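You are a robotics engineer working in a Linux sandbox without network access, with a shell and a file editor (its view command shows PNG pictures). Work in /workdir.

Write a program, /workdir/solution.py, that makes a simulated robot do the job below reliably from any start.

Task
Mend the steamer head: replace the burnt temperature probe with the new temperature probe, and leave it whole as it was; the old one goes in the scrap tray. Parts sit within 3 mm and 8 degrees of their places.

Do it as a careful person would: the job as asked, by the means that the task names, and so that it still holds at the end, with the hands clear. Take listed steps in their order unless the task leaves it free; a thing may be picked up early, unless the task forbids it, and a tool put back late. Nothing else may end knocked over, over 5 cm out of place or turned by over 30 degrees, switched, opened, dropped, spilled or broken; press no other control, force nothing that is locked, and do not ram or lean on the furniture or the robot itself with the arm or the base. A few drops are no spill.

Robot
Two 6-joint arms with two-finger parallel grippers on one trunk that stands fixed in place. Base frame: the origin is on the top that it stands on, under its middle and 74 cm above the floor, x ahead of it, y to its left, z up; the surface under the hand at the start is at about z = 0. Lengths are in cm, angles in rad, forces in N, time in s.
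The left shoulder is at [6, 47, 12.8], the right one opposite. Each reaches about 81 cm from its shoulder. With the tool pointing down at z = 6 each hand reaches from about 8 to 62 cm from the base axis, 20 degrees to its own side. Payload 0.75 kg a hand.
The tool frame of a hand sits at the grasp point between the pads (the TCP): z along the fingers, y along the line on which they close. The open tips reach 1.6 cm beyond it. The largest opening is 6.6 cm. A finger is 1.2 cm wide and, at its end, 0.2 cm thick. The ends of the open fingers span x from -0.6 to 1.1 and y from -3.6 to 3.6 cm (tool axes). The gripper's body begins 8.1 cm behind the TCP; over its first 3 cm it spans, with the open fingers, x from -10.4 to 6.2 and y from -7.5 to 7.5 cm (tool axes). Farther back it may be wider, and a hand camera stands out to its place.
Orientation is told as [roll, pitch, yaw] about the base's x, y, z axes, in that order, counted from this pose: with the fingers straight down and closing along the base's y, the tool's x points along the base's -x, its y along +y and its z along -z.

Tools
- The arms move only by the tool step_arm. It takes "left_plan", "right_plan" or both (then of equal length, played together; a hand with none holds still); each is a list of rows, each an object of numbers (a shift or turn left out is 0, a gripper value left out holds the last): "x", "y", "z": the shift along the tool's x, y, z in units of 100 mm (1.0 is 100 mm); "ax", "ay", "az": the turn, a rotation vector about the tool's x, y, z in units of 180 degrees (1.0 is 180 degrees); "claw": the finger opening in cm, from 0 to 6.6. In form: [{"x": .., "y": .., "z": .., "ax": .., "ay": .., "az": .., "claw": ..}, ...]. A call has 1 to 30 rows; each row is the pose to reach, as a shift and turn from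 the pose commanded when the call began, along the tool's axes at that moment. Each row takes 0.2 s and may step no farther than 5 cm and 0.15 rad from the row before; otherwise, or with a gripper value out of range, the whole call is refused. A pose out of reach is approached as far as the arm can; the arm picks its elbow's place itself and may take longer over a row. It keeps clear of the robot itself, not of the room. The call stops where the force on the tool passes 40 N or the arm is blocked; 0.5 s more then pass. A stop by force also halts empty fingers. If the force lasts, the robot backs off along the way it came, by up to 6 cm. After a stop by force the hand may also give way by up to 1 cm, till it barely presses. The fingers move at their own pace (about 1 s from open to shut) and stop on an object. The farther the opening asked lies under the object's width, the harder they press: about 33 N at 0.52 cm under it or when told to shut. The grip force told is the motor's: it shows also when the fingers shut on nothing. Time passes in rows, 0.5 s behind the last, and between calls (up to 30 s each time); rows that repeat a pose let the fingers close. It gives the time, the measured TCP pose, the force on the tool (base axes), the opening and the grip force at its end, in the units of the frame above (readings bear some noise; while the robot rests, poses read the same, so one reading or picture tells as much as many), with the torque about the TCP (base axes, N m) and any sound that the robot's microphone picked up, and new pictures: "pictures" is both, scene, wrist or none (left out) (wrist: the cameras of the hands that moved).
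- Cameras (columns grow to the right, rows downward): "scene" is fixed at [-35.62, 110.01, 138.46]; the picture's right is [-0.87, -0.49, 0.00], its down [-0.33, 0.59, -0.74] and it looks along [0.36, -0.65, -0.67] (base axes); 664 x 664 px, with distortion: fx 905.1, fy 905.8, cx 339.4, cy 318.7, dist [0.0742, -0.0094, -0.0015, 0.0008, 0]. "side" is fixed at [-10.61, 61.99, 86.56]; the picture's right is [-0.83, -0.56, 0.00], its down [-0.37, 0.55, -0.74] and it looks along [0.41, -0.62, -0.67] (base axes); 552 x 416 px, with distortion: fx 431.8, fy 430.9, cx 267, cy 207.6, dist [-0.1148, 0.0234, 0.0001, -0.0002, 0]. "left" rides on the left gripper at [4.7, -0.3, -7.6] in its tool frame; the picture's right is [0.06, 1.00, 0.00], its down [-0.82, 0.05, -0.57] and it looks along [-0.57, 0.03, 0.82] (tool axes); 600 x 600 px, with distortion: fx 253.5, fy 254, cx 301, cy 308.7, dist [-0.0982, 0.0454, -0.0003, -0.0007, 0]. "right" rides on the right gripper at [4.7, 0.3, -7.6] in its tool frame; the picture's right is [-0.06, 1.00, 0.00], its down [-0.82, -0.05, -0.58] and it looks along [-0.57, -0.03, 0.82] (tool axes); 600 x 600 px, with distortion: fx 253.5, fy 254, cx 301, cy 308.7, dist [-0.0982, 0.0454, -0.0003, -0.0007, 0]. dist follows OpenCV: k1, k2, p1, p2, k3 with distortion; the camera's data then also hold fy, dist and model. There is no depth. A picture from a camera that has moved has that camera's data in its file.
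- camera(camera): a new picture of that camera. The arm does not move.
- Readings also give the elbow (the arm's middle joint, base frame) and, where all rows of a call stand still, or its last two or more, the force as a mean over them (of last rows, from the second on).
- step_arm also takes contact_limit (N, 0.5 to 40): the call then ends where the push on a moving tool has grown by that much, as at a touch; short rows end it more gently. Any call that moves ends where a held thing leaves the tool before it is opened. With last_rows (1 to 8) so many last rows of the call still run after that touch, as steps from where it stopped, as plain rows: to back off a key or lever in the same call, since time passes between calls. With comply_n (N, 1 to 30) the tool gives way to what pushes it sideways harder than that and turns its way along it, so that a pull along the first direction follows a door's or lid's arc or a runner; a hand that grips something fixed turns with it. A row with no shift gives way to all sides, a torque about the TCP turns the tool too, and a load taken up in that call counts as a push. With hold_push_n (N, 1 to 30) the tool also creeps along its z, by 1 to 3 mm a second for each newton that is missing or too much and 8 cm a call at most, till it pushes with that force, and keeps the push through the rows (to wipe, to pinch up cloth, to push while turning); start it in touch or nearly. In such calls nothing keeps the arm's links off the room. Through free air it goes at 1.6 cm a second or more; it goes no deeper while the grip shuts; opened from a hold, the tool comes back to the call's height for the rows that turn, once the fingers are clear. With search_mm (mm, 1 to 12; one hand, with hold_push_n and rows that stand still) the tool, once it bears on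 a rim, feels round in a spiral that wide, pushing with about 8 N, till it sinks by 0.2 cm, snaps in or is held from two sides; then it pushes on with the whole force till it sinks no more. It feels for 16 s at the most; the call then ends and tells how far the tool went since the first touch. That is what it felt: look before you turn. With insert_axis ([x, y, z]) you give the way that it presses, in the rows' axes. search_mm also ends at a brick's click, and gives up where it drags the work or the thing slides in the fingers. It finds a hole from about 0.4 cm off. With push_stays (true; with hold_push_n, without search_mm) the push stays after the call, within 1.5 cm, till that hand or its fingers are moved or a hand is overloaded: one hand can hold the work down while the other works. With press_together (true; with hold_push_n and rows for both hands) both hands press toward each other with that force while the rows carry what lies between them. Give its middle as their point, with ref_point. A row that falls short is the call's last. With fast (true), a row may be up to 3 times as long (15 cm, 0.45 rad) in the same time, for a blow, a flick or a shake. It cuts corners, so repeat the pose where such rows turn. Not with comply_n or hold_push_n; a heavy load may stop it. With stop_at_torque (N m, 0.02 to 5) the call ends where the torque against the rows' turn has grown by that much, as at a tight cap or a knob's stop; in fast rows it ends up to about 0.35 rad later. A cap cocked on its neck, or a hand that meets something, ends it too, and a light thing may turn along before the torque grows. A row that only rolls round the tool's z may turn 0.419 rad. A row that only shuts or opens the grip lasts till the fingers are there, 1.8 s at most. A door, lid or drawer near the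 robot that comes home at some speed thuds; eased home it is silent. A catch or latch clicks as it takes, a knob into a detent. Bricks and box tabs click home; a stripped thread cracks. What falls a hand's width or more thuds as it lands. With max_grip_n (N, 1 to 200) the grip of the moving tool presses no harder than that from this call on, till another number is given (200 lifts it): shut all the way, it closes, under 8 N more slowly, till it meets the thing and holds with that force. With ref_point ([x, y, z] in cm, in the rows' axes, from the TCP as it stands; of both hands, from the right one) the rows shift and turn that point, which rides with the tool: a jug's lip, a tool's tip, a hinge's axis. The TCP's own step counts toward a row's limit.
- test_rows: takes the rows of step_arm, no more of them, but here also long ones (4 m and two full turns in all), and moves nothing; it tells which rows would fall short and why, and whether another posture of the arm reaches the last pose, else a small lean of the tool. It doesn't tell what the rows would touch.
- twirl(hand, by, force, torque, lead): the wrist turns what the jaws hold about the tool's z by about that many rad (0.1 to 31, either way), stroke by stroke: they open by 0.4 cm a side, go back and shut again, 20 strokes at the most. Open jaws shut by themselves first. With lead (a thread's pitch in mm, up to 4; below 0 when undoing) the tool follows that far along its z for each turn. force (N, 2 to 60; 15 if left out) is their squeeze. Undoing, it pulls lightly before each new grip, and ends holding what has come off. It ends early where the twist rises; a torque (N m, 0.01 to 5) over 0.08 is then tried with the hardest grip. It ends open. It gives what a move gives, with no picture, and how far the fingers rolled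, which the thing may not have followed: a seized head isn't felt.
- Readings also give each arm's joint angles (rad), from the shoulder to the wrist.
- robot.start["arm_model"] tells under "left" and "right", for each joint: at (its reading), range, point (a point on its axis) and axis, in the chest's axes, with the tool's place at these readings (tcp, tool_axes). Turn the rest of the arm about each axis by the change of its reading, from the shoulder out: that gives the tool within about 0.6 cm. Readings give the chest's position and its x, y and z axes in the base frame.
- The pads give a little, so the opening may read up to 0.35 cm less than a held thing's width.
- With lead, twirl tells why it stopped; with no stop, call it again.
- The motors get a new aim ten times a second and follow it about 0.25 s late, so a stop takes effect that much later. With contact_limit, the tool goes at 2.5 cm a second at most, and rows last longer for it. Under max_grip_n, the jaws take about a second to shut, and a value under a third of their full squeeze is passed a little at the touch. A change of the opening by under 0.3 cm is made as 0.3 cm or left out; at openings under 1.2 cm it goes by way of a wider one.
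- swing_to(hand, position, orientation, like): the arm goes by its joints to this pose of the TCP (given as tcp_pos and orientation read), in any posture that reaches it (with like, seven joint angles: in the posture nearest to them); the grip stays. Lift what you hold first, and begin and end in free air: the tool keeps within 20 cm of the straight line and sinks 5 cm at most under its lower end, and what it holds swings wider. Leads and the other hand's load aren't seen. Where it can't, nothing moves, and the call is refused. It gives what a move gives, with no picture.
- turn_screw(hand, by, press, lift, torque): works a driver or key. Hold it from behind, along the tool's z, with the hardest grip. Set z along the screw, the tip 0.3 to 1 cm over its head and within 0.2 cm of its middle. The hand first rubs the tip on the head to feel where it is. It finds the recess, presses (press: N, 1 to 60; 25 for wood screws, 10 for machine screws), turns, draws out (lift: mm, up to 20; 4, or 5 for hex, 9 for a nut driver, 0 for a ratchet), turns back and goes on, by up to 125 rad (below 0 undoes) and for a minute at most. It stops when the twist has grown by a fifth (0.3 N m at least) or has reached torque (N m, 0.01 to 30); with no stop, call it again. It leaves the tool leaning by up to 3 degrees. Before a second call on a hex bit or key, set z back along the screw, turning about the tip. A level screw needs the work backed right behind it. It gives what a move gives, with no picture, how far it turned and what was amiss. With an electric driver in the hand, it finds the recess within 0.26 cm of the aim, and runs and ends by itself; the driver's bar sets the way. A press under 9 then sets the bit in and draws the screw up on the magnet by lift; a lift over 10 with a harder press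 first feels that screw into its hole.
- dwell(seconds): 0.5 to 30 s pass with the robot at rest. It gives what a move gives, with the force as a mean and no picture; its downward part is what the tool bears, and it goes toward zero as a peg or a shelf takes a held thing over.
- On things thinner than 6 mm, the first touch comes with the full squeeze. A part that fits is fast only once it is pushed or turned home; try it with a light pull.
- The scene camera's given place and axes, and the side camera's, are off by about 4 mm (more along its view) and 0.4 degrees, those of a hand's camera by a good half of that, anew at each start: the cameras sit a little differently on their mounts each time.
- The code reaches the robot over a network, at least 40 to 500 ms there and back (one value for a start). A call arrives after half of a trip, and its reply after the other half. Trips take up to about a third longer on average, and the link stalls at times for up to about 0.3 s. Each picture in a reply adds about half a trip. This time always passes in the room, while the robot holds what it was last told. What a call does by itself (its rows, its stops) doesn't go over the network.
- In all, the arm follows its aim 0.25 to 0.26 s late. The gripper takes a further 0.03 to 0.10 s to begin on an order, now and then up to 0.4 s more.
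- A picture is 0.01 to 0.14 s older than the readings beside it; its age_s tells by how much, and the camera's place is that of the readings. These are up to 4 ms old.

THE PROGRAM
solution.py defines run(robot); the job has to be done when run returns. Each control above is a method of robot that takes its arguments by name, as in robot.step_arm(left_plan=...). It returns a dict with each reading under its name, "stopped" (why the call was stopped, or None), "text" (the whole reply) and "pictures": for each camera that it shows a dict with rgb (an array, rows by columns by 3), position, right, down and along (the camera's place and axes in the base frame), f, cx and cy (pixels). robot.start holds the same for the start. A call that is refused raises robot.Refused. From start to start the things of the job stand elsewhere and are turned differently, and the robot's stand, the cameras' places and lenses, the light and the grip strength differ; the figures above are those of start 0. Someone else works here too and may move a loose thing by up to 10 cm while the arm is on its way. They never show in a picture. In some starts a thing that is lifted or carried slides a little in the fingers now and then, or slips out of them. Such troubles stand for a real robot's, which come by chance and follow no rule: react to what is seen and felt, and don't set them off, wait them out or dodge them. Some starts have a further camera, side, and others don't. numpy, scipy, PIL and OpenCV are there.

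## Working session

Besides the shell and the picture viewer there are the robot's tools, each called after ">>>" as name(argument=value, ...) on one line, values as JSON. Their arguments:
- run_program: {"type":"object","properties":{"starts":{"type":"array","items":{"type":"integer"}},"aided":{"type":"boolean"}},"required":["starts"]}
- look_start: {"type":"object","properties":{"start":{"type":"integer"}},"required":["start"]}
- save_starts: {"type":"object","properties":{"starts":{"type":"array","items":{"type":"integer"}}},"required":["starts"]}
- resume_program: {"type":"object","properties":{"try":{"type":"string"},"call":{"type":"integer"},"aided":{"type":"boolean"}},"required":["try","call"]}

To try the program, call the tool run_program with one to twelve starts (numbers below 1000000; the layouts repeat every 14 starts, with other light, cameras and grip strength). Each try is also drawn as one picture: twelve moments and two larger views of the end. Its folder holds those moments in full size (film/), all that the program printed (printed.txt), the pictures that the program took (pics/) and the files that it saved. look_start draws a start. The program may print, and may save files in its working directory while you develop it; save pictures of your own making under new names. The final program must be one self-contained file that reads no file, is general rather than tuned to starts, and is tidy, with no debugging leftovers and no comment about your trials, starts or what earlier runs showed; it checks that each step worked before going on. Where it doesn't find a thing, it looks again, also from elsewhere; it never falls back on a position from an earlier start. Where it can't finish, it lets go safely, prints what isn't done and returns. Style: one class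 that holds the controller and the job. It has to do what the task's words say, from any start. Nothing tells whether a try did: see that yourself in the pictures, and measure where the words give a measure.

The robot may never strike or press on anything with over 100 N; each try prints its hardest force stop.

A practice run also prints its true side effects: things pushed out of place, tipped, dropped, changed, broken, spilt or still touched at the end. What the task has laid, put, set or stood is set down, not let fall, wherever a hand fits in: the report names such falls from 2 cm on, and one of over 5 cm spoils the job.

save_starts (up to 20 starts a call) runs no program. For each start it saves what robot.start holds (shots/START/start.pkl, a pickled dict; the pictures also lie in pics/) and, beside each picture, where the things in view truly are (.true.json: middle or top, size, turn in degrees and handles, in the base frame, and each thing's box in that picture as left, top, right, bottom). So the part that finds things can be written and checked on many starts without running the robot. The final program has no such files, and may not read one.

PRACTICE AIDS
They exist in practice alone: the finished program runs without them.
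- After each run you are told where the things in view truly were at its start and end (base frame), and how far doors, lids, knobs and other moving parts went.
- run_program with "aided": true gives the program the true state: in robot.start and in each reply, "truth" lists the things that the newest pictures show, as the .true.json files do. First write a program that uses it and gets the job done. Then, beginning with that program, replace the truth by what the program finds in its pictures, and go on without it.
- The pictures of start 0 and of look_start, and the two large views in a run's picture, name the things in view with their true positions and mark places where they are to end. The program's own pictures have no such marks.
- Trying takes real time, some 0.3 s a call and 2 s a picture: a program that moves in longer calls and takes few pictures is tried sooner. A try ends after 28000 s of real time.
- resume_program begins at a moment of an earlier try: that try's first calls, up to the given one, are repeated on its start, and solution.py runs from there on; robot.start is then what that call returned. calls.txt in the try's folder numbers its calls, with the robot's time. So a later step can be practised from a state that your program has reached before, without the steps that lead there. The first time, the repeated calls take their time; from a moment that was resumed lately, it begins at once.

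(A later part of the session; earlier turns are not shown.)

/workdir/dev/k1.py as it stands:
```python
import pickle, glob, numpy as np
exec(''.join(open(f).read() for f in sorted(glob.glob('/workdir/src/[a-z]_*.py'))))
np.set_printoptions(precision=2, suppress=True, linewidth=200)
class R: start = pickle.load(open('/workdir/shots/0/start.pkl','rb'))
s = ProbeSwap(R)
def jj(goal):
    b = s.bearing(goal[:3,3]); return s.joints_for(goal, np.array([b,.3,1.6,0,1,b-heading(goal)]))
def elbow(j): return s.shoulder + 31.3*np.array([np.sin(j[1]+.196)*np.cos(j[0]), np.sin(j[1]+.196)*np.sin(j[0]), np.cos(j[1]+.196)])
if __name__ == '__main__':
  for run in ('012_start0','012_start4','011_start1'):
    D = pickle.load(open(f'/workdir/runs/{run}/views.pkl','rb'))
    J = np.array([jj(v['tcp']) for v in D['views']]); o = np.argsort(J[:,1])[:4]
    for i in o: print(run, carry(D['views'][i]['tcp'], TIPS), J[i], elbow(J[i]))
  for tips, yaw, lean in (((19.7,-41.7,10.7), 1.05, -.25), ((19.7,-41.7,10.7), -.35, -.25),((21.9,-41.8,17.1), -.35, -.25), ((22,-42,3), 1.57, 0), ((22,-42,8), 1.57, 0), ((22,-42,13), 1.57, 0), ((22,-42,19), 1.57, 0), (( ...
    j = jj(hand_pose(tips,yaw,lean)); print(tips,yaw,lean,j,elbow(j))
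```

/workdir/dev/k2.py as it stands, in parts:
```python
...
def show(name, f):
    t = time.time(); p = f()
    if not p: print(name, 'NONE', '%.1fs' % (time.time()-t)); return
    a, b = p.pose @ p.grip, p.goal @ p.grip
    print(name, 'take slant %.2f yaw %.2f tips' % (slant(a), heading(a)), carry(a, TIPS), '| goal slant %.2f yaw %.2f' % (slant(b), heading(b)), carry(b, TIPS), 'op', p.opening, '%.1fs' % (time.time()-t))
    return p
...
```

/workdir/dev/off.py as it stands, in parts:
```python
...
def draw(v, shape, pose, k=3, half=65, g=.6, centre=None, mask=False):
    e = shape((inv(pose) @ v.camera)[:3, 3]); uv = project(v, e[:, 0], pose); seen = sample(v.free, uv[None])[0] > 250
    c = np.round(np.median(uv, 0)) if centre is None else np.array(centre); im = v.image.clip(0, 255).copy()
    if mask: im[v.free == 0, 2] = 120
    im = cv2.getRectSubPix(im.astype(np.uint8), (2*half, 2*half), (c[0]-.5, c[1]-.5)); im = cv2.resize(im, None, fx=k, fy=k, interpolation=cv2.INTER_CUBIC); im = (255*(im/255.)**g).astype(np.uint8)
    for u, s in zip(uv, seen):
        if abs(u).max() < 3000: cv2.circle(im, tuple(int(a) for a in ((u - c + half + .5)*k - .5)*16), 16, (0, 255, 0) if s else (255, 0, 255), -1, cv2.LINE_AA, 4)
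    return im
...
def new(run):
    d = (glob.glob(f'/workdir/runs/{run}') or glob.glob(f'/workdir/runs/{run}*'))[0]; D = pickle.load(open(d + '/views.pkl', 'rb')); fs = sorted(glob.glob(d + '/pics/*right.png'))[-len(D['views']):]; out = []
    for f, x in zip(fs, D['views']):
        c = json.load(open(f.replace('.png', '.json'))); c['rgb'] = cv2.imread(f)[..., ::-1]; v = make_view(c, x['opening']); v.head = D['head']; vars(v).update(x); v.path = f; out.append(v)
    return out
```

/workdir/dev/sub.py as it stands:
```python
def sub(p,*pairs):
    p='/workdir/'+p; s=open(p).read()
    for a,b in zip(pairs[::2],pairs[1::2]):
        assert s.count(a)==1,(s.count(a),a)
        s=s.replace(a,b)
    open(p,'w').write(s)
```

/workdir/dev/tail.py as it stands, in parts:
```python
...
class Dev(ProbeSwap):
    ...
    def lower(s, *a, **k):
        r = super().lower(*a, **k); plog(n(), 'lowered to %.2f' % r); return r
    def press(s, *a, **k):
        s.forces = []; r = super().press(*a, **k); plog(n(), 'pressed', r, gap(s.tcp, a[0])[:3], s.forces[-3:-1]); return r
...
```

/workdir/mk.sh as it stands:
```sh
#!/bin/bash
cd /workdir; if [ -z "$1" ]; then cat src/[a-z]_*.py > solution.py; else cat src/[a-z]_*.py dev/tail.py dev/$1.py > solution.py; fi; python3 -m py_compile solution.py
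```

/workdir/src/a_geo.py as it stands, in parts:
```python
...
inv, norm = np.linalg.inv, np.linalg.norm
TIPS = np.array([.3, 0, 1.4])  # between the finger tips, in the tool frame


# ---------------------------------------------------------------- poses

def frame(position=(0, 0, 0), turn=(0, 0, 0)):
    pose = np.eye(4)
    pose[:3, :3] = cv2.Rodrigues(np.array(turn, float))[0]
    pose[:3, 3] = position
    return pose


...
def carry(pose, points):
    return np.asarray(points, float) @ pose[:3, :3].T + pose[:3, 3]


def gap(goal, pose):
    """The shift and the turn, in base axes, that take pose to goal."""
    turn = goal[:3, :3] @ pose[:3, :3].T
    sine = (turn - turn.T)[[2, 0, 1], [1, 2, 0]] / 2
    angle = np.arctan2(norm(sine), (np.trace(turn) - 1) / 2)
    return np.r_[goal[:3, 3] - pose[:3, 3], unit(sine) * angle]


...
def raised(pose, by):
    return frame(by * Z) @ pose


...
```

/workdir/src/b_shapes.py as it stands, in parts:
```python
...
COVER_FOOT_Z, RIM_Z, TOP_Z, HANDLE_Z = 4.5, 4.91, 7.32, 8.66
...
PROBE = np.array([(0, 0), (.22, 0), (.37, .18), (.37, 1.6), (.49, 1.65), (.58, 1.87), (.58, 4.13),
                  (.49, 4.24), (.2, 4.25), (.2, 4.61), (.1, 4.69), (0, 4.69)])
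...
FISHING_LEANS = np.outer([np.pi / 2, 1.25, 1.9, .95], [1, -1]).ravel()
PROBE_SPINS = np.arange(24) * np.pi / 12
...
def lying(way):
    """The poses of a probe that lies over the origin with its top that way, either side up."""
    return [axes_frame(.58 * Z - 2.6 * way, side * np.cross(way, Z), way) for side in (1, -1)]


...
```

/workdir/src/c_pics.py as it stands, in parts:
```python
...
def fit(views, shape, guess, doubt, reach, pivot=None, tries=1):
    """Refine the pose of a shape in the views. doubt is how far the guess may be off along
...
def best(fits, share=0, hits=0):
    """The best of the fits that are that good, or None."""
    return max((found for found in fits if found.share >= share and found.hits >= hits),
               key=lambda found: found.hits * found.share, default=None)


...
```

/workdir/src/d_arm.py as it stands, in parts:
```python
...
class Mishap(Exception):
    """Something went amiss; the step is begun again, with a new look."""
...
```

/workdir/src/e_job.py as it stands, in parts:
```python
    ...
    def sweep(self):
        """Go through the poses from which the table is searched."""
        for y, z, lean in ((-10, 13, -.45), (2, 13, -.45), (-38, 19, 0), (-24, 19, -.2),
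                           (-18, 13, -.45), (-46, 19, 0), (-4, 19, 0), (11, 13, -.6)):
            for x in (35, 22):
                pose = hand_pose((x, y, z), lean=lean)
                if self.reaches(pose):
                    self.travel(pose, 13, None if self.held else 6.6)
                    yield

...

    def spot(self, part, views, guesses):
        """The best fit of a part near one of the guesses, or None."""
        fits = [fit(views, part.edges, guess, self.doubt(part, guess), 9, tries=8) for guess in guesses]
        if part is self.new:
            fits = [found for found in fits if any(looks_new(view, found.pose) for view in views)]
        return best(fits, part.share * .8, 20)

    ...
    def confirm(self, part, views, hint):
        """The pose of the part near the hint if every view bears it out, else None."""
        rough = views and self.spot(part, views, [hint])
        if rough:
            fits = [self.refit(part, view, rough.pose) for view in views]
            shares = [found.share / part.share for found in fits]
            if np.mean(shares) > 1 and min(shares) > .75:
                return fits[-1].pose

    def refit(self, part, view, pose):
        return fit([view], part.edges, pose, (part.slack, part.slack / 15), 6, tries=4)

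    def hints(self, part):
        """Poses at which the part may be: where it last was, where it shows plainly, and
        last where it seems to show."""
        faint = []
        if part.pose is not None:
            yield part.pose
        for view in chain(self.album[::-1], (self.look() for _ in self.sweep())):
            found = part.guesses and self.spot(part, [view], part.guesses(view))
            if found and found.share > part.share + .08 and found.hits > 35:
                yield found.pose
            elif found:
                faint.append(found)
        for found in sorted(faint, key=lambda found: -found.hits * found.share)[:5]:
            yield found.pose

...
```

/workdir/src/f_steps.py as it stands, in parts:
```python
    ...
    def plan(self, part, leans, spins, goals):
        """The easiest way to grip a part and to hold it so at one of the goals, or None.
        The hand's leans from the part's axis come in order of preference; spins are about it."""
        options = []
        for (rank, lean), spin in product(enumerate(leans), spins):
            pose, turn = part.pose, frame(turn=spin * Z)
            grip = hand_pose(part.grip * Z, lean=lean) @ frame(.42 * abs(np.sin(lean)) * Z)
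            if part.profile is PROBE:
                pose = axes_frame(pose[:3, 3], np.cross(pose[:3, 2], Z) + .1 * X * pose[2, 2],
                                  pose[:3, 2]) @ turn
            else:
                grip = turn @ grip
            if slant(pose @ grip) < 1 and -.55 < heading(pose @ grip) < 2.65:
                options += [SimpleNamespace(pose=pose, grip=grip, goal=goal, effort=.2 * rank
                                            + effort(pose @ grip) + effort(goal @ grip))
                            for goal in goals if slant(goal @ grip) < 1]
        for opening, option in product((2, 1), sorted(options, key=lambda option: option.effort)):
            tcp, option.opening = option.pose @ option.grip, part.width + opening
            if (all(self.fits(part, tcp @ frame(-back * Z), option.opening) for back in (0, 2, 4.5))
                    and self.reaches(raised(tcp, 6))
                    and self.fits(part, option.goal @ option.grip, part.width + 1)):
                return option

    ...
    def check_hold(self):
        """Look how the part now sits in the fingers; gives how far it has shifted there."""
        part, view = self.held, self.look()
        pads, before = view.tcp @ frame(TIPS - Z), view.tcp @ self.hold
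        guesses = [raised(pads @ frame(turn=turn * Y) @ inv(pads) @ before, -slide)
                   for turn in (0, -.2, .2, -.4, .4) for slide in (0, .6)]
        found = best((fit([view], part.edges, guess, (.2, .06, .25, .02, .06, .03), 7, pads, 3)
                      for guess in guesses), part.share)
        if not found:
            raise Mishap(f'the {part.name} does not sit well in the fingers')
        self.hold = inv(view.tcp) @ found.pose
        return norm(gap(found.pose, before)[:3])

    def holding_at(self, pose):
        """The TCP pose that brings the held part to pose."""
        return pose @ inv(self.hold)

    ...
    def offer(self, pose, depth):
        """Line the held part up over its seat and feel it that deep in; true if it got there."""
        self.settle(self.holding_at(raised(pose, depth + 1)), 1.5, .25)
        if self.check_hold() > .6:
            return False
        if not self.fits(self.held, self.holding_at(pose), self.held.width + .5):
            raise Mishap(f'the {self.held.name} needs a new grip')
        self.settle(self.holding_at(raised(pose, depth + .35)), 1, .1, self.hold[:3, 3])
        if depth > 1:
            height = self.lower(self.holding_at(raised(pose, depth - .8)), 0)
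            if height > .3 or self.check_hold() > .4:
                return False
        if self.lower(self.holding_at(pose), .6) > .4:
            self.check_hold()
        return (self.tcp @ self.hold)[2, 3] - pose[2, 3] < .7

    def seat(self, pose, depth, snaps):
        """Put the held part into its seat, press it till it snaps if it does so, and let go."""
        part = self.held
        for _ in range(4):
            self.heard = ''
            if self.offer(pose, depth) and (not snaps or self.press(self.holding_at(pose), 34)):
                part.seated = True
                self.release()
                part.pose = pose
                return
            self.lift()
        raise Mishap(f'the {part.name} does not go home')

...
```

```bash
cd /workdir/dev; sed -i 's/Pool(8)/Pool(2)/' h1.py; time python3 h1.py 'contact cap' '[((.2,.06,.25,.02,.06,.03),0,W),((.1,.06,.25,.02,.04,.03),2,W)]' '[(0,0),(.3,.3)]'; time python3 h1.py 'head cover' '[((.2,.06,.25,.02,.06,.03),0,W),((.1,.06,.25,.02,.04,.03),2,W)]' '[(0,0)]'
```

```text
31
(0.2, 0.06, 0.25, 0.02, 0.06, 0.03) 0 5 slide 0 turn 0 mean [ 0.    0.13 -0.18 -2.03  0.61] sd [ 0.03  0.28  0.28 14.05  0.13] max [ 0.08  1.58  1.59 78.86] minshare 0.16 [('start0', 214), ('start13', 198)]
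(0.2, 0.06, 0.25, 0.02, 0.06, 0.03) 0 5 slide 0.3 turn 0.3 mean [ 0.01  0.11 -0.15 -1.32  0.61] sd [0.03 0.18 0.21 9.51 0.12] max [ 0.08  0.93  1.14 53.28] minshare 0.23 [('start0', 214), ('start13', 198), ('start13', 190)]
(0.1, 0.06, 0.25, 0.02, 0.04, 0.03) 2 5 slide 0 turn 0 mean [ 0.    0.13 -0.17 -2.08  0.6 ] sd [ 0.04  0.25  0.24 14.54  0.14] max [ 0.09  1.48  1.44 81.59] minshare 0.13 [('start13', 198)]
(0.1, 0.06, 0.25, 0.02, 0.04, 0.03) 2 5 slide 0.3 turn 0.3 mean [ 0.01  0.11 -0.15 -0.86  0.6 ] sd [0.04 0.13 0.18 9.51 0.13] max [ 0.13  0.74  1.04 52.67] minshare 0.22 [('start13', 198)]
47
(0.2, 0.06, 0.25, 0.02, 0.06, 0.03) 0 5 slide 0 turn 0 mean [-0.02  0.08 -0.1  -0.08  0.9 ] sd [0.04 0.04 0.03 0.3  0.02] max [0.11 0.16 0.17 0.55] minshare 0.85 []
(0.1, 0.06, 0.25, 0.02, 0.04, 0.03) 2 5 slide 0 turn 0 mean [-0.02  0.17 -0.12 -0.24  0.86] sd [0.04 0.21 0.07 0.57 0.09] max [0.11 0.73 0.33 1.6 ] minshare 0.63 [('start2', 326), ('start2', 358), ('start3', 257), ('start3', 313)]
real	2m0.260s
user	3m49.035s
sys	0m0.780s

real	0m26.941s
user	0m49.689s
sys	0m0.449s
```

```bash
cd /workdir/dev; cat > k5.py <<'EOF'
from off import *
import k1
V=new('015_start18'); s=k1.s
A=[v for v in V if v.n in (199,201)]
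hint=V[-1].head@frame((-16.55,2.05,-COVER_FOOT_Z))
r=s.spot(s.cover,A,[hint]); print(r and (r.share,r.hits,gap(r.pose,hint)))
ims=[]
for v in A:
    f=s.refit(s.cover,v,r.pose if r else hint); print(f.share,f.hits,gap(f.pose,hint)); ims.append(draw(v,cover_edges,f.pose,k=.8,half=300,centre=(300,300)))
show(ims)
EOF
python3 k5.py
```

```text
None
0.850015205288447 257.55460720239944 [-0.29  0.46  0.13  0.02  0.    0.01]
0.916262258699674 224.48425338142013 [ 0.08  0.19  0.14  0.01 -0.01  0.  ]
```

```bash
cd /workdir; grep -h "confirm new probe ok\|confirm burnt probe ok\|confirm contact cap ok" runs/015*/log.txt | grep "\[31\.[5-7], -2[01]\." | sed 's/confirm//; s/yaw [-0-9]*//' | cut -c5-110 | sort | head -30; cd dev; python3 h1.py 'head cover' '[((.2,.06,.25,.02,.06,.03),2,W)]' '[(0,0),(.5,0)]'
```

```text
 burnt probe ok [0.67, 0.61] [ 31.58 -20.95   3.79] tilt 1  | true@90 [31.6, -21.0, 3.8] 0 -89.0
 burnt probe ok [0.68, 0.64] [ 31.61 -20.94   3.76] tilt 0  | true@87 [31.6, -21.0, 3.8] 0 -90.0
 burnt probe ok [0.71, 0.52] [ 31.58 -21.01   3.82] tilt 0  | true@74 [31.6, -21.0, 3.8] 0 -90.0
 burnt probe ok [0.71, 0.56] [ 31.63 -20.93   3.84] tilt 0  | true@71 [31.6, -21.0, 3.8] 0 -90.0
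 burnt probe ok [0.72, 0.57] [ 31.6  -20.96   3.8 ] tilt 0  | true@85 [31.6, -21.0, 3.8] 0 -90.0
 burnt probe ok [0.77, 0.59] [ 31.62 -20.95   3.8 ] tilt 0  | true@85 [31.6, -21.0, 3.8] 0 -90.0
 contact cap ok [0.67, 0.67] [ 31.61 -20.79   4.53] tilt 0  | true@44 [31.6, -20.8, 4.6] 0 -90.0
 contact cap ok [0.69, 0.67] [ 31.62 -20.79   4.53] tilt 0  | true@211 [31.6, -20.8, 4.6] 0 -91.0
 contact cap ok [0.69, 0.69] [ 31.62 -20.79   4.53] tilt 0  | true@200 [31.6, -20.8, 4.6] 0 -93.0
 contact cap ok [0.71, 0.66] [ 31.61 -20.79   4.53] tilt 0  | true@42 [31.6, -20.8, 4.6] 0 -90.0
 contact cap ok [0.73, 0.7] [ 31.61 -20.8    4.54] tilt 0  | true@46 [31.6, -20.8, 4.6] 0 -90.0
 contact cap ok [0.74, 0.76] [ 31.61 -20.81   4.57] tilt 0  | true@41 [31.6, -20.8, 4.6] 0 -90.0
 contact cap ok [0.75, 0.75] [ 31.61 -20.81   4.57] tilt 0  | true@192 [31.6, -20.8, 4.6] 0 -90.0
 contact cap ok [0.76, 0.74] [ 31.61 -20.8    4.56] tilt 0  | true@42 [31.6, -20.8, 4.6] 0 -90.0
 contact cap ok [0.76, 0.75] [ 31.61 -20.81   4.56] tilt 0  | true@216 [31.6, -20.8, 4.6] 0 -90.0
 contact cap ok [0.78, 0.75] [ 31.61 -20.8    4.55] tilt 0  | true@190 [31.6, -20.8, 4.6] 0 -90.0
 contact cap ok [0.78, 0.79] [ 31.61 -20.8    4.55] tilt 0  | true@39 [31.6, -20.8, 4.6] 0 -90.0
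 new probe ok [0.62, 0.69] [ 31.63 -20.95   3.81] tilt 0  | true@165 [31.6, -21.0, 3.8] 0 30.0
 new probe ok [0.63, 0.66] [ 31.65 -20.97   3.8 ] tilt 0  | true@155 [31.6, -21.0, 3.8] 0 56.0
 new probe ok [0.67, 0.74] [ 31.62 -20.98   3.8 ] tilt 1  | true@144 [31.6, -21.0, 3.8] 0 151.0
 new probe ok [0.67, 0.7] [ 31.66 -20.98   3.79] tilt 0  | true@149 [31.7, -21.0, 3.8] 0 167.0
 new probe ok [0.7, 0.68] [ 31.65 -21.01   3.81] tilt 0  | true@165 [31.7, -21.0, 3.8] 0 111.0
47
(0.2, 0.06, 0.25, 0.02, 0.06, 0.03) 2 5 slide 0 turn 0 mean [-0.02  0.08 -0.1  -0.08  0.9 ] sd [0.04 0.04 0.03 0.3  0.02] max [0.11 0.16 0.17 0.55] minshare 0.85 []
(0.2, 0.06, 0.25, 0.02, 0.06, 0.03) 2 5 slide 0.5 turn 0 mean [-0.02  0.1  -0.11 -0.1   0.89] sd [0.04 0.1  0.05 0.35 0.04] max [0.11 0.73 0.32 1.39] minshare 0.64 [('start6', 341)]
```

```bash
cd /workdir; grep -h "taken burnt\|taken contact" runs/015*/log.txt | grep "\[31\.[5-7], -2[01]\." | cut -c5-120 | sort | head -14; grep -h -A3 "hold.*true@[0-9]* \[31\.[4-8], -2[01]\.[0-9], [67]\.[0-9]\] [0-9] [-0-9.]*$" runs/01[45]*/log.txt | grep lowered | awk '{print $4}' | sort -n | tr '\n' ' '
```

```text
taken burnt probe 1.04 slant 0.00 yaw 1.61 [ 31.61 -20.98   3.83] tilt 0 yaw -86 | true@90 [31.6, -21.0, 3.8] 0 -90.
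taken burnt probe 1.04 slant 0.00 yaw 1.64 [ 31.61 -20.99   3.81] tilt 0 yaw -85 | true@76 [31.7, -21.0, 3.8] 0 -90.
taken burnt probe 1.04 slant 0.01 yaw 1.58 [ 31.61 -20.96   3.78] tilt 0 yaw -90 | true@92 [31.7, -21.0, 3.8] 1 -90.
taken burnt probe 1.04 slant 0.01 yaw 1.63 [ 31.57 -20.99   3.78] tilt 1 yaw -86 | true@95 [31.6, -21.0, 3.8] 0 -89.
taken burnt probe 1.05 slant 0.01 yaw 1.66 [ 31.59 -21.01   3.75] tilt 1 yaw -83 | true@90 [31.6, -21.0, 3.8] 0 -90.
taken burnt probe 1.06 slant 0.01 yaw 1.65 [ 31.57 -21.05   3.82] tilt 1 yaw -85 | true@79 [31.6, -21.0, 3.8] 0 -90.
taken contact cap 2.01 slant 0.01 yaw 1.54 [ 31.62 -20.76   4.49] tilt 0 yaw -90 | true@47 [31.6, -20.8, 4.6] 0 -90.
taken contact cap 2.01 slant 0.01 yaw 1.55 [ 31.6  -20.79   4.54] tilt 0 yaw -90 | true@44 [31.6, -20.8, 4.6] 0 -90.
taken contact cap 2.02 slant 0.00 yaw 1.54 [ 31.61 -20.79   4.54] tilt 0 yaw -90 | true@47 [31.6, -20.8, 4.6] 0 -90.
taken contact cap 2.02 slant 0.00 yaw 1.56 [ 31.6  -20.77   4.5 ] tilt 0 yaw -90 | true@52 [31.6, -20.8, 4.6] 0 -90.
taken contact cap 2.02 slant 0.01 yaw 1.55 [ 31.61 -20.79   4.55] tilt 0 yaw -90 | true@47 [31.6, -20.8, 4.6] 0 -90.
taken contact cap 2.02 slant 0.01 yaw 1.59 [ 31.61 -20.77   4.49] tilt 0 yaw -90 | true@49 [31.6, -20.8, 4.6] 0 -90.
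-0.27 -0.27 -0.26 -0.25 -0.23 -0.20 -0.20 -0.18 -0.17 -0.16 -0.16 -0.16 -0.15 -0.14 -0.13 -0.08 -0.07 -0.07 -0.03 -0.03 -0.02 0.00 0.01 0.02 0.02 0.03 0.03 0.04 0.05 0.07 0.08 0.62 
```

```bash
cd /workdir; grep -h " hold " runs/015_start{0,10,13,19,20}/log.txt | sed 's/yaw [-0-9]*//' | cut -c5-140
```

```text
hold 0.20 change [-0.03 -0.01  0.2 ] [ 0.   0.3 -0. ] [ 31.39 -20.89   6.62] tilt 0  | true@137 [31.4, -21.1, 6.8] 1 57.0
hold 0.11 change [-0.09  0.   -0.06] [-0.1 -2.   0. ] [ 31.6  -20.89   5.  ] tilt 2  | true@143 [31.6, -21.1, 5.1] 1 57.0
hold 0.11 change [-0.05  0.01  0.1 ] [-0.3 -1.   0.1] [ 31.71 -20.98   8.99] tilt 1  | true@174 [31.7, -21.0, 9.1] 1 -90.0
hold 0.09 change [ 0.04 -0.02  0.08] [-0.5  4.2 -1.4] [ 31.54 -20.7    7.17] tilt 4  | true@183 [31.5, -20.9, 7.4] 1 -90.0
hold 0.05 change [0.04 0.03 0.  ] [-0.3  0.   0.1] [ 31.66 -20.65   8.26] tilt 0  | true@219 [31.7, -20.7, 8.3] 0 -90.0
hold 0.16 change [ 0.1  -0.02 -0.12] [ 0.3  0.9 -0.2] [ 31.47 -21.     6.99] tilt 1  | true@122 [31.5, -21.1, 7.1] 1 151.0
hold 0.16 change [-0.14  0.05  0.03] [-0.7 -2.2  0.5] [ 31.6  -20.86   4.97] tilt 2  | true@131 [31.6, -21.0, 5.1] 0 151.0
hold 0.21 change [-0.09 -0.02  0.19] [ 0.4 -0.6  0.2] [ 31.56 -20.99   8.94] tilt 0  | true@162 [31.6, -21.0, 9.1] 0 -90.0
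hold 0.07 change [ 0.    0.   -0.07] [-0.  -0.2 -0.8] [ 31.81 -20.66   7.54] tilt 1  | true@169 [31.8, -20.7, 7.6] 0 -89.0
hold 0.53 change [-0.06  0.02  0.52] [-0.2 -0.8  0.3] [ 31.55 -20.62   7.85] tilt 1  | true@209 [31.5, -20.7, 7.9] 1 -91.0
hold 0.18 change [ 0.05  0.02 -0.17] [-0.4 -0.6  0.3] [ 31.59 -21.03   6.9 ] tilt 1  | true@134 [31.6, -21.0, 6.8] 1 29.0
hold 0.52 change [-0.39  0.08  0.33] [-0.9 -3.5  0.6] [ 31.54 -20.65   4.63] tilt 4  | true@140 [31.6, -21.0, 4.8] 2 29.0
hold 0.42 change [ 0.4  -0.08 -0.12] [ 0.6  5.2 -0.3] [ 31.73 -21.09   6.74] tilt 5  | true@145 [31.7, -21.2, 6.9] 5 30.0
hold 0.17 change [-0.17  0.01  0.01] [ 0.1 -2.6 -0.2] [ 31.55 -20.89   4.98] tilt 3  | true@152 [31.6, -21.1, 5.1] 1 30.0
hold 0.10 change [-0.07  0.03  0.06] [-0.6 -1.2 -0.1] [ 31.57 -20.84   9.05] tilt 1  | true@184 [31.6, -20.9, 9.1] 1 -90.0
hold 0.34 change [-0.26 -0.07  0.21] [ 1.  -2.1 -0.7] [ 31.62 -20.57   7.13] tilt 2  | true@190 [31.6, -20.8, 7.4] 1 -90.0
hold 0.02 change [-0.01  0.02 -0.  ] [-0.2 -0.2  0.1] [ 31.64 -20.54   8.3 ] tilt 1  | true@229 [31.7, -20.6, 8.4] 1 -90.0
hold 0.19 change [ 0.05 -0.01 -0.18] [ 0.   0.5 -0. ] [ 31.63 -20.99   7.  ] tilt 1  | true@119 [31.6, -21.0, 7.0] 1 167.0
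hold 0.50 change [-0.35  0.08  0.35] [-0.9 -2.8  0.6] [ 31.55 -20.62   4.65] tilt 3  | true@126 [31.6, -21.0, 4.9] 0 168.0
hold 0.32 change [ 0.29 -0.06 -0.14] [ 0.8  3.6 -0.6] [ 31.64 -21.24   6.86] tilt 4  | true@130 [31.7, -21.4, 7.0] 3 168.0
hold 0.13 change [-0.13  0.   -0.03] [-0.1 -2.4  0.1] [ 31.63 -20.88   4.98] tilt 3  | true@136 [31.6, -21.1, 5.1] 1 167.0
hold 0.08 change [-0.03  0.01  0.07] [-0.3 -1.  -0.4] [ 31.58 -20.83   9.03] tilt 1  | true@166 [31.6, -20.9, 9.1] 1 -89.0
hold 0.03 change [-0.02 -0.   -0.02] [-0.  -0.5 -0.8] [ 31.62 -20.78   7.15] tilt 0  | true@172 [31.6, -20.8, 7.2] 1 -90.0
hold 0.03 change [0.02 0.03 0.01] [-0.2 -0.2  0. ] [ 31.54 -20.67   8.24] tilt 0  | true@206 [31.6, -20.7, 8.3] 1 -90.0
hold 0.08 change [ 0.04 -0.04 -0.06] [ 0.6  1.7 -0.5] [ 31.56 -20.83   6.91] tilt 2  | true@132 [31.6, -21.1, 7.2] 1 112.0
hold 0.46 change [-0.34  0.04  0.31] [-0.5 -3.1  0.3] [ 31.57 -20.57   4.53] tilt 3  | true@139 [31.6, -21.1, 5.0] 2 112.0
hold 0.40 change [ 0.33 -0.03 -0.24] [ 0.3  3.5 -0.2] [ 31.64 -21.3    6.87] tilt 3  | true@144 [31.7, -21.6, 7.2] 1 111.0
hold 0.09 change [-0.04 -0.   -0.07] [-0.1 -1.4  0.2] [ 31.66 -20.86   5.02] tilt 2  | true@152 [31.7, -21.1, 5.2] 2 112.0
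hold 0.10 change [-0.07  0.    0.08] [-0.1 -0.8 -0.3] [ 31.63 -20.95   9.07] tilt 0  | true@187 [31.6, -21.0, 9.1] 0 -90.0
hold 0.03 change [-0.01 -0.   -0.03] [-0.1 -0.4 -0.2] [ 31.68 -20.78   7.42] tilt 0  | true@195 [31.7, -20.8, 7.4] 1 -90.0
hold 0.06 change [ 0.04  0.03 -0.  ] [-0.2 -0.   0. ] [ 31.71 -20.65   8.2 ] tilt 1  | true@232 [31.7, -20.7, 8.3] 1 -90.0
```

```bash
cd /workdir/dev; python3 - <<'EOF'
from sub import sub
sub('src/f_steps.py', '''        found = best((fit([view], part.edges, guess, (.2, .06, .25, .02, .06, .03), 7, pads, 3)
                      for guess in guesses), part.share)
        if not found:
            raise Mishap(f'the {part.name} does not sit well in the fingers')
        self.hold = inv(view.tcp) @ found.pose
        return norm(gap(found.pose, before)[:3])
''', '''        play = .1 if part.profile is PROBE else .2
        fits = [fit([view], part.edges, guess, (play, .06, .25, .02, .3 * play, .03), 7, pads, 3)
                for guess in guesses]
        for found in fits:
            found.hits /= 1 + 2 * norm(gap(found.pose, before)[3:])  # small turns are likelier
        found = best(fits, part.share)
        if not found:
            raise Mishap(f'the {part.name} does not sit well in the fingers')
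        pose = frame(NEAR_ERROR * gap(view.camera, pads)[:3]) @ found.pose
        self.hold = inv(view.tcp) @ pose
        return norm(gap(pose, before)[:3])
''', '''        if depth > 1:
            height = self.lower(self.holding_at(raised(pose, depth - .8)), 0)
            if height > .3 or self.check_hold() > .4:
                return False
        if self.lower(self.holding_at(pose), .6) > .4:
            self.check_hold()
        return (self.tcp @ self.hold)[2, 3] - pose[2, 3] < .7
''', '''        if depth > 1 and self.lower(self.holding_at(raised(pose, depth - .8)), 0) > .3:
            return False
        if self.held is self.cap and self.check_hold() > .4:
            return False
        if self.lower(self.holding_at(pose), .6) < .4 or self.held is self.new:
            return True
        self.check_hold()
        return (self.tcp @ self.hold)[2, 3] - pose[2, 3] < .7
''', '''        for _ in range(4):
            self.heard = ''
            if self.offer(pose, depth) and (not snaps or self.press(self.holding_at(pose), 34)):
''', '''        for shift in (0, 0, .15, -.15, 0):
            self.heard, aim = '', pose @ frame(shift * Y)
            if self.offer(aim, depth) and (not snaps or self.press(self.holding_at(aim), 34)):
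''', '''        for opening, option in product((2, 1), sorted(options, key=lambda option: option.effort)):
            tcp, option.opening = option.pose @ option.grip, part.width + opening
''', '''        middle = carry(part.pose, [part.middle])
        sunk = max(.6 - middle[0, 2], 0)  # far out, the arm stands higher than it reckons
        for opening, option in product((2, 1), sorted(options, key=lambda option: option.effort)):
            tcp, option.opening = raised(option.pose @ option.grip, sunk), part.width + opening
''', '''        middle = carry(part.pose, [part.middle])
        sunk = max(.6 - middle[0, 2], 0)''', '''        sunk = max(.6 - carry(part.pose, part.middle)[2], 0)''')
sub('src/a_geo.py', '''in the tool frame

''', '''in the tool frame
NEAR_ERROR = .015               # the share by which a thing in the fingers looks too far off

''', '1.4])  # between', '1.4])  # between')
sub('src/e_job.py', '''        for y, z, lean in ((-10, 13, -.45), (2, 13, -.45), (-38, 19, 0), (-24, 19, -.2),
                           (-18, 13, -.45), (-46, 19, 0), (-4, 19, 0), (11, 13, -.6)):
            for x in (35, 22):
''', '''        for y, z, lean in ((-10, 13, -.45), (2, 13, -.45), (-38, 19, 0), (-24, 19, -.2),
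                           (-18, 13, -.45), (-46, 19, 0), (-4, 19, 0), (11, 13, -.6)):
            for x in (35, 22 if y > -30 else 28):
''', '''    def spot(self, part, views, guesses):
        """The best fit of a part near one of the guesses, or None."""''', '''    def spot(self, part, views, guesses, share):
        """The best fit of a part near one of the guesses, or None."""''',
'return best(fits, part.share * .8, 20)', 'return best(fits, share, 80 if part is self.cover else 20)',
'self.spot(part, views, [hint])', 'self.spot(part, views, [hint], part.share / 2)',
'self.spot(part, [view], part.guesses(view))', 'self.spot(part, [view], part.guesses(view), part.share * .8)')
EOF
cat >> k2.py <<'EOF'
s.cover.pose = rest; s.cap.pose = crest @ frame((0,-.5,.55), .38*X)
for xy in ((39.9,3.6,-.85),(44,8,-.8),(48,-3,-.5)):
  for a in range(6):
    s.new.pose = frame(xy) @ lying(np.array([np.cos(a),np.sin(a),0]))[0]
    show(' far %s lying %d fish' % (xy,a), lambda: s.plan(s.new, FISHING_LEANS, PROBE_SPINS, [bench @ p for p in lying(-X)]))
EOF
python3 k2.py | grep far; cd ..; ./mk.sh x7
```

```text
 far (39.9, 3.6, -0.85) lying 0 fish NONE 0.1s
 far (39.9, 3.6, -0.85) lying 1 fish take slant 0.33 yaw 1.00 tips [40.13  3.96 -0.65] | goal slant 0.33 yaw -3.14 [ 14.57 -12.7    3.02] op 3.06 0.0s
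 far (39.9, 3.6, -0.85) lying 2 fish NONE 0.1s
 far (39.9, 3.6, -0.85) lying 3 fish take slant 0.62 yaw -0.14 tips [39.8   3.61 -0.55] | goal slant 0.62 yaw -0.00 [ 14.9  -12.7    3.12] op 3.06 0.1s
 far (39.9, 3.6, -0.85) lying 4 fish take slant 0.32 yaw 0.86 tips [39.79  3.47 -0.65] | goal slant 0.32 yaw -0.00 [ 14.83 -12.7    3.02] op 3.06 0.0s
 far (39.9, 3.6, -0.85) lying 5 fish take slant 0.62 yaw 1.86 tips [39.93  3.5  -0.55] | goal slant 0.62 yaw -0.00 [ 14.9  -12.7    3.12] op 3.06 0.1s
 far (44, 8, -0.8) lying 0 fish NONE 0.1s
 far (44, 8, -0.8) lying 1 fish NONE 0.1s
 far (44, 8, -0.8) lying 2 fish NONE 0.1s
 far (44, 8, -0.8) lying 3 fish NONE 0.1s
 far (44, 8, -0.8) lying 4 fish take slant 0.62 yaw 0.86 tips [43.93  7.92 -0.5 ] | goal slant 0.62 yaw -0.00 [ 14.9  -12.7    3.12] op 3.06 0.1s
 far (44, 8, -0.8) lying 5 fish NONE 0.1s
 far (48, -3, -0.5) lying 0 fish NONE 0.1s
 far (48, -3, -0.5) lying 1 fish take slant 0.33 yaw 1.00 tips [48.23 -2.64 -0.3 ] | goal slant 0.33 yaw -3.14 [ 14.57 -12.7    3.02] op 3.06 0.0s
 far (48, -3, -0.5) lying 2 fish take slant 0.26 yaw 2.00 tips [47.97 -2.68 -0.33] | goal slant 0.00 yaw -3.14 [ 14.7  -12.7    2.98] op 2.06 0.1s
 far (48, -3, -0.5) lying 3 fish take slant 0.62 yaw -0.14 tips [47.9  -2.99 -0.2 ] | goal slant 0.62 yaw -0.00 [ 14.9  -12.7    3.12] op 3.06 0.1s
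 far (48, -3, -0.5) lying 4 fish take slant 0.32 yaw 0.86 tips [47.89 -3.13 -0.3 ] | goal slant 0.32 yaw -0.00 [ 14.83 -12.7    3.02] op 3.06 0.0s
 far (48, -3, -0.5) lying 5 fish take slant 0.62 yaw 1.86 tips [48.03 -3.1  -0.2 ] | goal slant 0.62 yaw -0.00 [ 14.9  -12.7    3.12] op 3.06 0.1s
```

>>> run_program(starts=[21,22,23,24,25,26], aided=true)

```text
start 21: the program ran to its end; ended at 152 s after 82 calls; force stops 0; side effects: none; picture: runs/016_start21/film.png
truly, at the start (base frame, cm): new temperature probe middle [32.3, 5.7, 2.4], turned -87.0 degrees; head cover middle [31.6, -20.7, 6.7], turned -90.0 degrees; head scrap top [26.6, -45.1, 0.4], turned -85.0 degrees; machine base middle [35.1, 45.0, 2.3], turned -90.0 degrees; scrap tray middle [26.6, -45.1, 1.1], turned -85.0 degrees; wiring chart middle [63.5, 45.0, 13.3], turned -90.0 degrees; red lead middle [36.9, 24.6, 0.3]; red plug middle [28.0, 26.6, 0.7], turned 90.0 degrees; red plug middle [28.0, 22.4, 0.7], turned 90.0 degrees; green plug middle [28.0, 18.1, 0.7], turned 90.0 degrees; green lead middle [36.9, 16.0, 0.3]; green plug middle [28.0, 13.9, 0.7], turned 90.0 degrees
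truly, at the end (base frame, cm): new temperature probe middle [32.3, 5.7, 2.4], turned -87.0 degrees; contact cap middle [34.6, -18.5, 2.8], turned 6.0 degrees; head cover middle [15.2, -18.6, 2.2], turned -90.0 degrees; burnt temperature probe middle [31.8, -21.9, 3.7], turned 151.0 degrees; head scrap top [26.6, -45.1, 0.4], turned -85.0 degrees; red probe wire middle [30.4, -17.5, 3.6]; brown probe wire middle [33.9, -16.9, 4.4]; probe holder middle [22.4, -3.2, 1.2], turned -71.0 degrees; machine base middle [35.1, 45.0, 2.3], turned -90.0 degrees; scrap tray middle [26.6, -45.1, 1.1], turned -85.0 degrees; steamer head leaflet middle [58.6, -9.2, 13.3], turned -79.0 degrees; wiring chart middle [63.5, 45.0, 13.3], turned -90.0 degrees; red lead middle [36.9, 24.6, 0.3]; red plug middle [28.0, 26.6, 0.7], turned 90.0 degrees; green plug middle [28.0, 13.9, 0.7], turned 90.0 degrees; red plug middle [28.0, 22.4, 0.7], turned 90.0 degrees
CRASH

start 22: the program ran to its end; ended at 220 s after 122 calls; force stops 0; side effects: none; picture: runs/016_start22/film.png
truly, at the start (base frame, cm): new temperature probe middle [26.1, 7.0, 2.4], turned 12.0 degrees; head cover middle [31.6, -20.7, 6.7], turned -90.0 degrees; head scrap top [24.9, -42.8, 0.4], turned -104.0 degrees; machine base middle [35.1, 45.0, 2.3], turned -90.0 degrees; wiring chart middle [63.5, 45.0, 13.3], turned -90.0 degrees; red lead middle [36.9, 24.6, 0.3]; red plug middle [28.0, 26.6, 0.7], turned 90.0 degrees; scrap tray middle [24.9, -42.8, 1.1], turned -104.0 degrees; steamer head leaflet middle [55.1, -26.0, 13.3], turned -87.0 degrees; red plug middle [28.0, 22.4, 0.7], turned 90.0 degrees; green plug middle [28.0, 18.1, 0.7], turned 90.0 degrees; green lead middle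 [36.9, 16.0, 0.3]; green plug middle [28.0, 13.9, 0.7], turned 90.0 degrees
truly, at the end (base frame, cm): new temperature probe middle [29.9, -13.5, 3.7], turned 2.0 degrees; contact cap middle [33.8, -19.1, 3.0], turned 2.0 degrees; head cover middle [15.2, -18.3, 2.2], turned -90.0 degrees; burnt temperature probe middle [30.3, -24.2, 3.7], turned -82.0 degrees; head scrap top [24.9, -42.8, 0.4], turned -104.0 degrees; red probe wire middle [30.7, -17.8, 4.3]; brown probe wire middle [34.1, -17.1, 4.6]; probe holder middle [27.1, -0.8, 1.2], turned -103.0 degrees; machine base middle [35.1, 45.0, 2.3], turned -90.0 degrees; wiring chart middle [63.5, 45.0, 13.3], turned -90.0 degrees; steamer head leaflet middle [55.1, -26.0, 13.3], turned -87.0 degrees; green plug middle [28.0, 13.9, 0.7], turned 90.0 degrees; red lead middle [36.9, 24.6, 0.3]; red plug middle [28.0, 26.6, 0.7], turned 90.0 degrees; green lead middle [36.9, 16.0, 0.3]; scrap tray middle [24.9, -42.8, 1.1], turned -104.0 degrees

start 23: the program ran to its end; ended at 131 s after 82 calls; force stops 0; side effects: head cap is still touched; picture: runs/016_start23/film.png
truly, at the start (base frame, cm): new temperature probe middle [35.3, -2.1, 2.4], turned 122.0 degrees; head cover middle [31.6, -20.7, 6.7], turned -90.0 degrees; head scrap top [23.7, -44.5, 0.4], turned -113.0 degrees; machine base middle [35.1, 45.0, 2.3], turned -90.0 degrees; wiring chart middle [63.5, 45.0, 13.3], turned -90.0 degrees; red lead middle [36.9, 24.6, 0.3]; red plug middle [28.0, 26.6, 0.7], turned 90.0 degrees; red plug middle [28.0, 22.4, 0.7], turned 90.0 degrees; scrap tray middle [23.7, -44.5, 1.1], turned -113.0 degrees; green plug middle [28.0, 18.1, 0.7], turned 90.0 degrees; green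 lead middle [36.9, 16.0, 0.3]; green plug middle [28.0, 13.9, 0.7], turned 90.0 degrees; steamer head leaflet middle [56.4, -22.7, 13.3], turned -104.0 degrees
truly, at the end (base frame, cm): new temperature probe middle [35.3, -2.1, 2.4], turned 122.0 degrees; contact cap middle [31.7, -20.9, 4.8], turned -90.0 degrees; head cover middle [15.4, -18.8, 2.2], turned -90.0 degrees; head scrap top [23.7, -44.5, 0.4], turned -113.0 degrees; brown probe wire middle [33.7, -16.6, 4.4]; red probe wire middle [29.6, -16.6, 4.5]; machine base middle [35.1, 45.0, 2.3], turned -90.0 degrees; probe holder middle [26.5, 1.3, 1.2], turned -67.0 degrees; steamer head leaflet middle [56.4, -22.7, 13.3], turned -104.0 degrees; scrap tray middle [23.7, -44.5, 1.1], turned -113.0 degrees; wiring chart middle [63.5, 45.0, 13.3], turned -90.0 degrees; red lead middle [36.9, 24.6, 0.3]; red plug middle [28.0, 26.6, 0.7], turned 90.0 degrees; red plug middle [28.0, 22.4, 0.7], turned 90.0 degrees; green plug middle [28.0, 13.9, 0.7], turned 90.0 degrees; green plug middle [28.0, 18.1, 0.7], turned 90.0 degrees
CRASH

start 24: the program ran to its end; ended at 152 s after 80 calls; force stops 0; side effects: head cap is still touched; picture: runs/016_start24/film.png
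truly, at the start (base frame, cm): new temperature probe middle [37.4, 0.1, 2.4], turned 154.0 degrees; head cover middle [31.6, -20.7, 6.7], turned -90.0 degrees; head scrap top [23.3, -44.0, 0.4], turned -100.0 degrees; machine base middle [35.1, 45.0, 2.3], turned -90.0 degrees; scrap tray middle [23.3, -44.0, 1.1], turned -100.0 degrees; wiring chart middle [63.5, 45.0, 13.3], turned -90.0 degrees; red lead middle [36.9, 24.5, 0.3]; red plug middle [28.0, 26.6, 0.7], turned 90.0 degrees; red plug middle [28.0, 22.4, 0.7], turned 90.0 degrees; steamer head leaflet middle [56.7, -14.5, 13.3], turned -82.0 degrees; green plug middle [28.0, 18.1, 0.7], turned 90.0 degrees; green lead middle [36.9, 16.0, 0.3]; green plug middle [28.0, 13.9, 0.7], turned 90.0 degrees
truly, at the end (base frame, cm): new temperature probe middle [37.4, 0.1, 2.4], turned 154.0 degrees; contact cap middle [31.7, -20.8, 4.7], turned -89.0 degrees; head cover middle [15.2, -18.3, 2.2], turned -90.0 degrees; head scrap top [23.3, -44.0, 0.4], turned -100.0 degrees; brown probe wire middle [33.7, -16.5, 4.2]; red probe wire middle [29.5, -16.6, 4.2]; machine base middle [35.1, 45.0, 2.3], turned -90.0 degrees; steamer head leaflet middle [56.7, -14.5, 13.3], turned -82.0 degrees; scrap tray middle [23.3, -44.0, 1.1], turned -100.0 degrees; probe holder middle [22.8, 3.3, 1.2], turned -66.0 degrees; wiring chart middle [63.5, 45.0, 13.3], turned -90.0 degrees; red lead middle [36.9, 24.5, 0.3]; red plug middle [28.0, 26.6, 0.7], turned 90.0 degrees; green plug middle [28.0, 13.9, 0.7], turned 90.0 degrees; green lead middle [36.9, 16.0, 0.3]; red plug middle [28.0, 22.4, 0.7], turned 90.0 degrees
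CRASH

start 25: the program ran to its end; ended at 133 s after 80 calls; force stops 0; side effects: head cap is still touched; picture: runs/016_start25/film.png
truly, at the start (base frame, cm): new temperature probe middle [27.1, -2.0, 2.4], turned -112.0 degrees; head cover middle [31.6, -20.7, 6.7], turned -90.0 degrees; head scrap top [25.2, -42.8, 0.4], turned -78.0 degrees; machine base middle [35.1, 45.0, 2.3], turned -90.0 degrees; wiring chart middle [63.5, 45.0, 13.3], turned -90.0 degrees; red lead middle [36.9, 24.6, 0.3]; red plug middle [28.0, 26.6, 0.7], turned 90.0 degrees; red plug middle [28.0, 22.4, 0.7], turned 90.0 degrees; scrap tray middle [25.2, -42.8, 1.1], turned -78.0 degrees; green plug middle [28.0, 18.1, 0.7], turned 90.0 degrees; green lead middle [36.9, 16.0, 0.3]; green plug middle [28.0, 13.9, 0.7], turned 90.0 degrees; steamer head leaflet middle [58.7, -12.1, 13.3], turned -101.0 degrees
truly, at the end (base frame, cm): new temperature probe middle [27.1, -2.0, 2.4], turned -112.0 degrees; contact cap middle [31.6, -20.8, 4.7], turned -88.0 degrees; head cover middle [15.2, -18.2, 2.2], turned -90.0 degrees; head scrap top [25.2, -42.8, 0.4], turned -78.0 degrees; brown probe wire middle [33.7, -16.5, 4.3]; red probe wire middle [29.5, -16.6, 4.3]; machine base middle [35.1, 45.0, 2.3], turned -90.0 degrees; probe holder middle [35.0, 1.0, 1.2], turned -124.0 degrees; scrap tray middle [25.2, -42.8, 1.1], turned -78.0 degrees; wiring chart middle [63.5, 45.0, 13.3], turned -90.0 degrees; steamer head leaflet middle [58.7, -12.1, 13.3], turned -101.0 degrees; red lead middle [36.9, 24.6, 0.3]; red plug middle [28.0, 26.6, 0.7], turned 90.0 degrees; red plug middle [28.0, 22.4, 0.7], turned 90.0 degrees; green plug middle [28.0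, 13.9, 0.7], turned 90.0 degrees; green plug middle [28.0, 18.1, 0.7], turned 90.0 degrees
CRASH

start 26: the program ran to its end; ended at 144 s after 81 calls; force stops 0; side effects: head cap is still touched; picture: runs/016_start26/film.png
truly, at the start (base frame, cm): new temperature probe middle [26.8, 8.5, 2.4], turned -172.0 degrees; head cover middle [31.6, -20.7, 6.7], turned -90.0 degrees; head scrap top [32.9, -46.4, 0.4], turned -51.0 degrees; machine base middle [35.1, 45.0, 2.3], turned -90.0 degrees; wiring chart middle [63.5, 45.0, 13.3], turned -90.0 degrees; red lead middle [36.9, 24.5, 0.3]; red plug middle [28.0, 26.6, 0.7], turned 90.0 degrees; scrap tray middle [32.9, -46.4, 1.1], turned -51.0 degrees; red plug middle [28.0, 22.4, 0.7], turned 90.0 degrees; green plug middle [28.0, 18.1, 0.7], turned 90.0 degrees; green lead middle [36.9, 16.0, 0.3]; green plug middle [28.0, 13.9, 0.7], turned 90.0 degrees
truly, at the end (base frame, cm): new temperature probe middle [26.8, 8.5, 2.4], turned -172.0 degrees; contact cap middle [31.6, -20.9, 4.8], turned -89.0 degrees; head cover middle [15.1, -18.5, 2.2], turned -90.0 degrees; head scrap top [32.9, -46.4, 0.4], turned -51.0 degrees; brown probe wire middle [33.7, -16.6, 4.4]; red probe wire middle [29.5, -16.6, 4.4]; machine base middle [35.1, 45.0, 2.3], turned -90.0 degrees; probe holder middle [37.0, -1.9, 1.2], turned -77.0 degrees; scrap tray middle [32.9, -46.4, 1.1], turned -51.0 degrees; wiring chart middle [63.5, 45.0, 13.3], turned -90.0 degrees; steamer head leaflet middle [59.1, -9.3, 13.3], turned -85.0 degrees; red lead middle [36.9, 24.5, 0.3]; red plug middle [28.0, 26.6, 0.7], turned 90.0 degrees; red plug middle [28.0, 22.4, 0.7], turned 90.0 degrees; green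 plug middle [28.0, 13.9, 0.7], turned 90.0 degrees; green plug middle [28.0, 18.1, 0.7], turned 90.0 degrees
CRASH
```

```bash
cd /workdir; for d in runs/016*; do echo == $d; grep -E "DROP|LANDED|MISHAP|Mishap|!!|NO " $d/log.txt | cut -c1-130; done
```

```text
== runs/016_start21
 20 !! t 36.1 pop None at [ 31.37 -20.68   8.55]
 22 DROP head cover [ 21.87 -19.56   9.9 ] tilt 0 
 30 confirm head cover NO [0.09, 0.05] [ 21.87 -19.56   9.9 ] tilt 0 yaw -90 | true@30 [18.8, -20.3, 4.5] 23 -90.0
 64 !! t 119.2 pop None at [ 31.44 -20.6    5.81]
 66 DROP contact cap [ 31.61 -17.43   9.11] tilt 0 
 74 LANDED contact cap  true@74 [34.6, -18.5, 2.8] 98 6.0
    raise Mishap(f'the {part.name} was not gripped')
<run_path>.Mishap: the burnt probe was not gripped
== runs/016_start22
 20 !! t 32.3 pop None at [ 31.79 -21.49   8.5 ]
 22 DROP head cover [ 26.07 -20.03   9.76] tilt 0 
 30 confirm head cover NO [0.11, 0.07] [ 26.07 -20.03   9.76] tilt 0 yaw -90 | true@30 [25.7, -18.1, 5.4] 31 -113.0
 66 !! t 111.6 pop None at [ 31.83 -21.47   5.72]
 68 DROP contact cap [ 31.62 -17.26   9.15] tilt 0 
 76 LANDED contact cap  true@76 [33.3, -19.8, 3.7] 58 -57.0
 86 DROP burnt probe [ 30.39 -24.24   8.41] tilt 0 
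 94 LANDED burnt probe  true@94 [30.3, -24.2, 3.7] 0 -82.0
114 DROP new probe [ 29.83 -13.32   9.06] tilt 1 
122 LANDED new probe  true@122 [29.9, -13.5, 3.7] 0 2.0
== runs/016_start23
 21 !! t 31.9 pop None at [ 31.35 -20.58   8.51]
 23 DROP head cover [ 28.44 -20.21   9.97] tilt 0 
 31 confirm head cover NO [0.13, 0.11] [ 28.44 -20.21   9.97] tilt 0 yaw -90 | true@31 [23.9, -19.1, 5.2] 31 -101.0
 66 !! t 106.0 pop None at [ 31.38 -20.53   5.7 ]
 68 DROP contact cap [ 31.61 -20.07   8.95] tilt 0 
 76 LANDED contact cap  true@76 [31.6, -21.0, 4.8] 6 -90.0
    raise Mishap(f'the {part.name} was not gripped')
<run_path>.Mishap: the burnt probe was not gripped
== runs/016_start24
 20 !! t 37.2 pop None at [ 31.77 -21.46   8.25]
 22 DROP head cover [ 21.79 -19.54   9.92] tilt 1 
 30 confirm head cover NO [0.04, 0.07] [ 21.79 -19.54   9.92] tilt 1 yaw -90 | true@30 [20.8, -19.3, 4.8] 26 -94.0
 65 !! t 122.9 pop None at [ 31.78 -21.34   5.39]
 67 DROP contact cap [ 31.52 -19.33   9.18] tilt 0 
 75 LANDED contact cap  true@75 [31.6, -21.0, 4.8] 6 -90.0
    raise Mishap(f'the {part.name} was not gripped')
<run_path>.Mishap: the burnt probe was not gripped
== runs/016_start25
 20 !! t 31.9 pop None at [ 31.73 -21.27   8.53]
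 22 DROP head cover [ 24.28 -19.95  10.08] tilt 0 
 30 confirm head cover NO [0.07, 0.06] [ 24.28 -19.95  10.08] tilt 0 yaw -90 | true@30 [21.8, -20.8, 4.9] 27 -87.0
 64 !! t 107.2 pop None at [ 31.77 -21.23   5.67]
 66 DROP contact cap [ 31.54 -19.25   8.89] tilt 0 
 74 LANDED contact cap  true@74 [31.6, -20.9, 4.8] 5 -91.0
    raise Mishap(f'the {part.name} was not gripped')
<run_path>.Mishap: the burnt probe was not gripped
== runs/016_start26
 21 !! t 35.6 pop None at [ 31.41 -21.35   8.64]
 23 DROP head cover [ 27.85 -20.24   9.96] tilt 1 
 31 confirm head cover NO [0.13, 0.09] [ 27.85 -20.24   9.96] tilt 1 yaw -90 | true@31 [24.6, -20.7, 5.4] 31 -93.0
 66 !! t 118.3 pop None at [ 31.52 -21.3    5.76]
 68 DROP contact cap [ 31.54 -18.77   8.9 ] tilt 0 
 76 LANDED contact cap  true@76 [31.6, -21.0, 4.8] 6 -89.0
    raise Mishap(f'the {part.name} was not gripped')
<run_path>.Mishap: the burnt probe was not gripped
```

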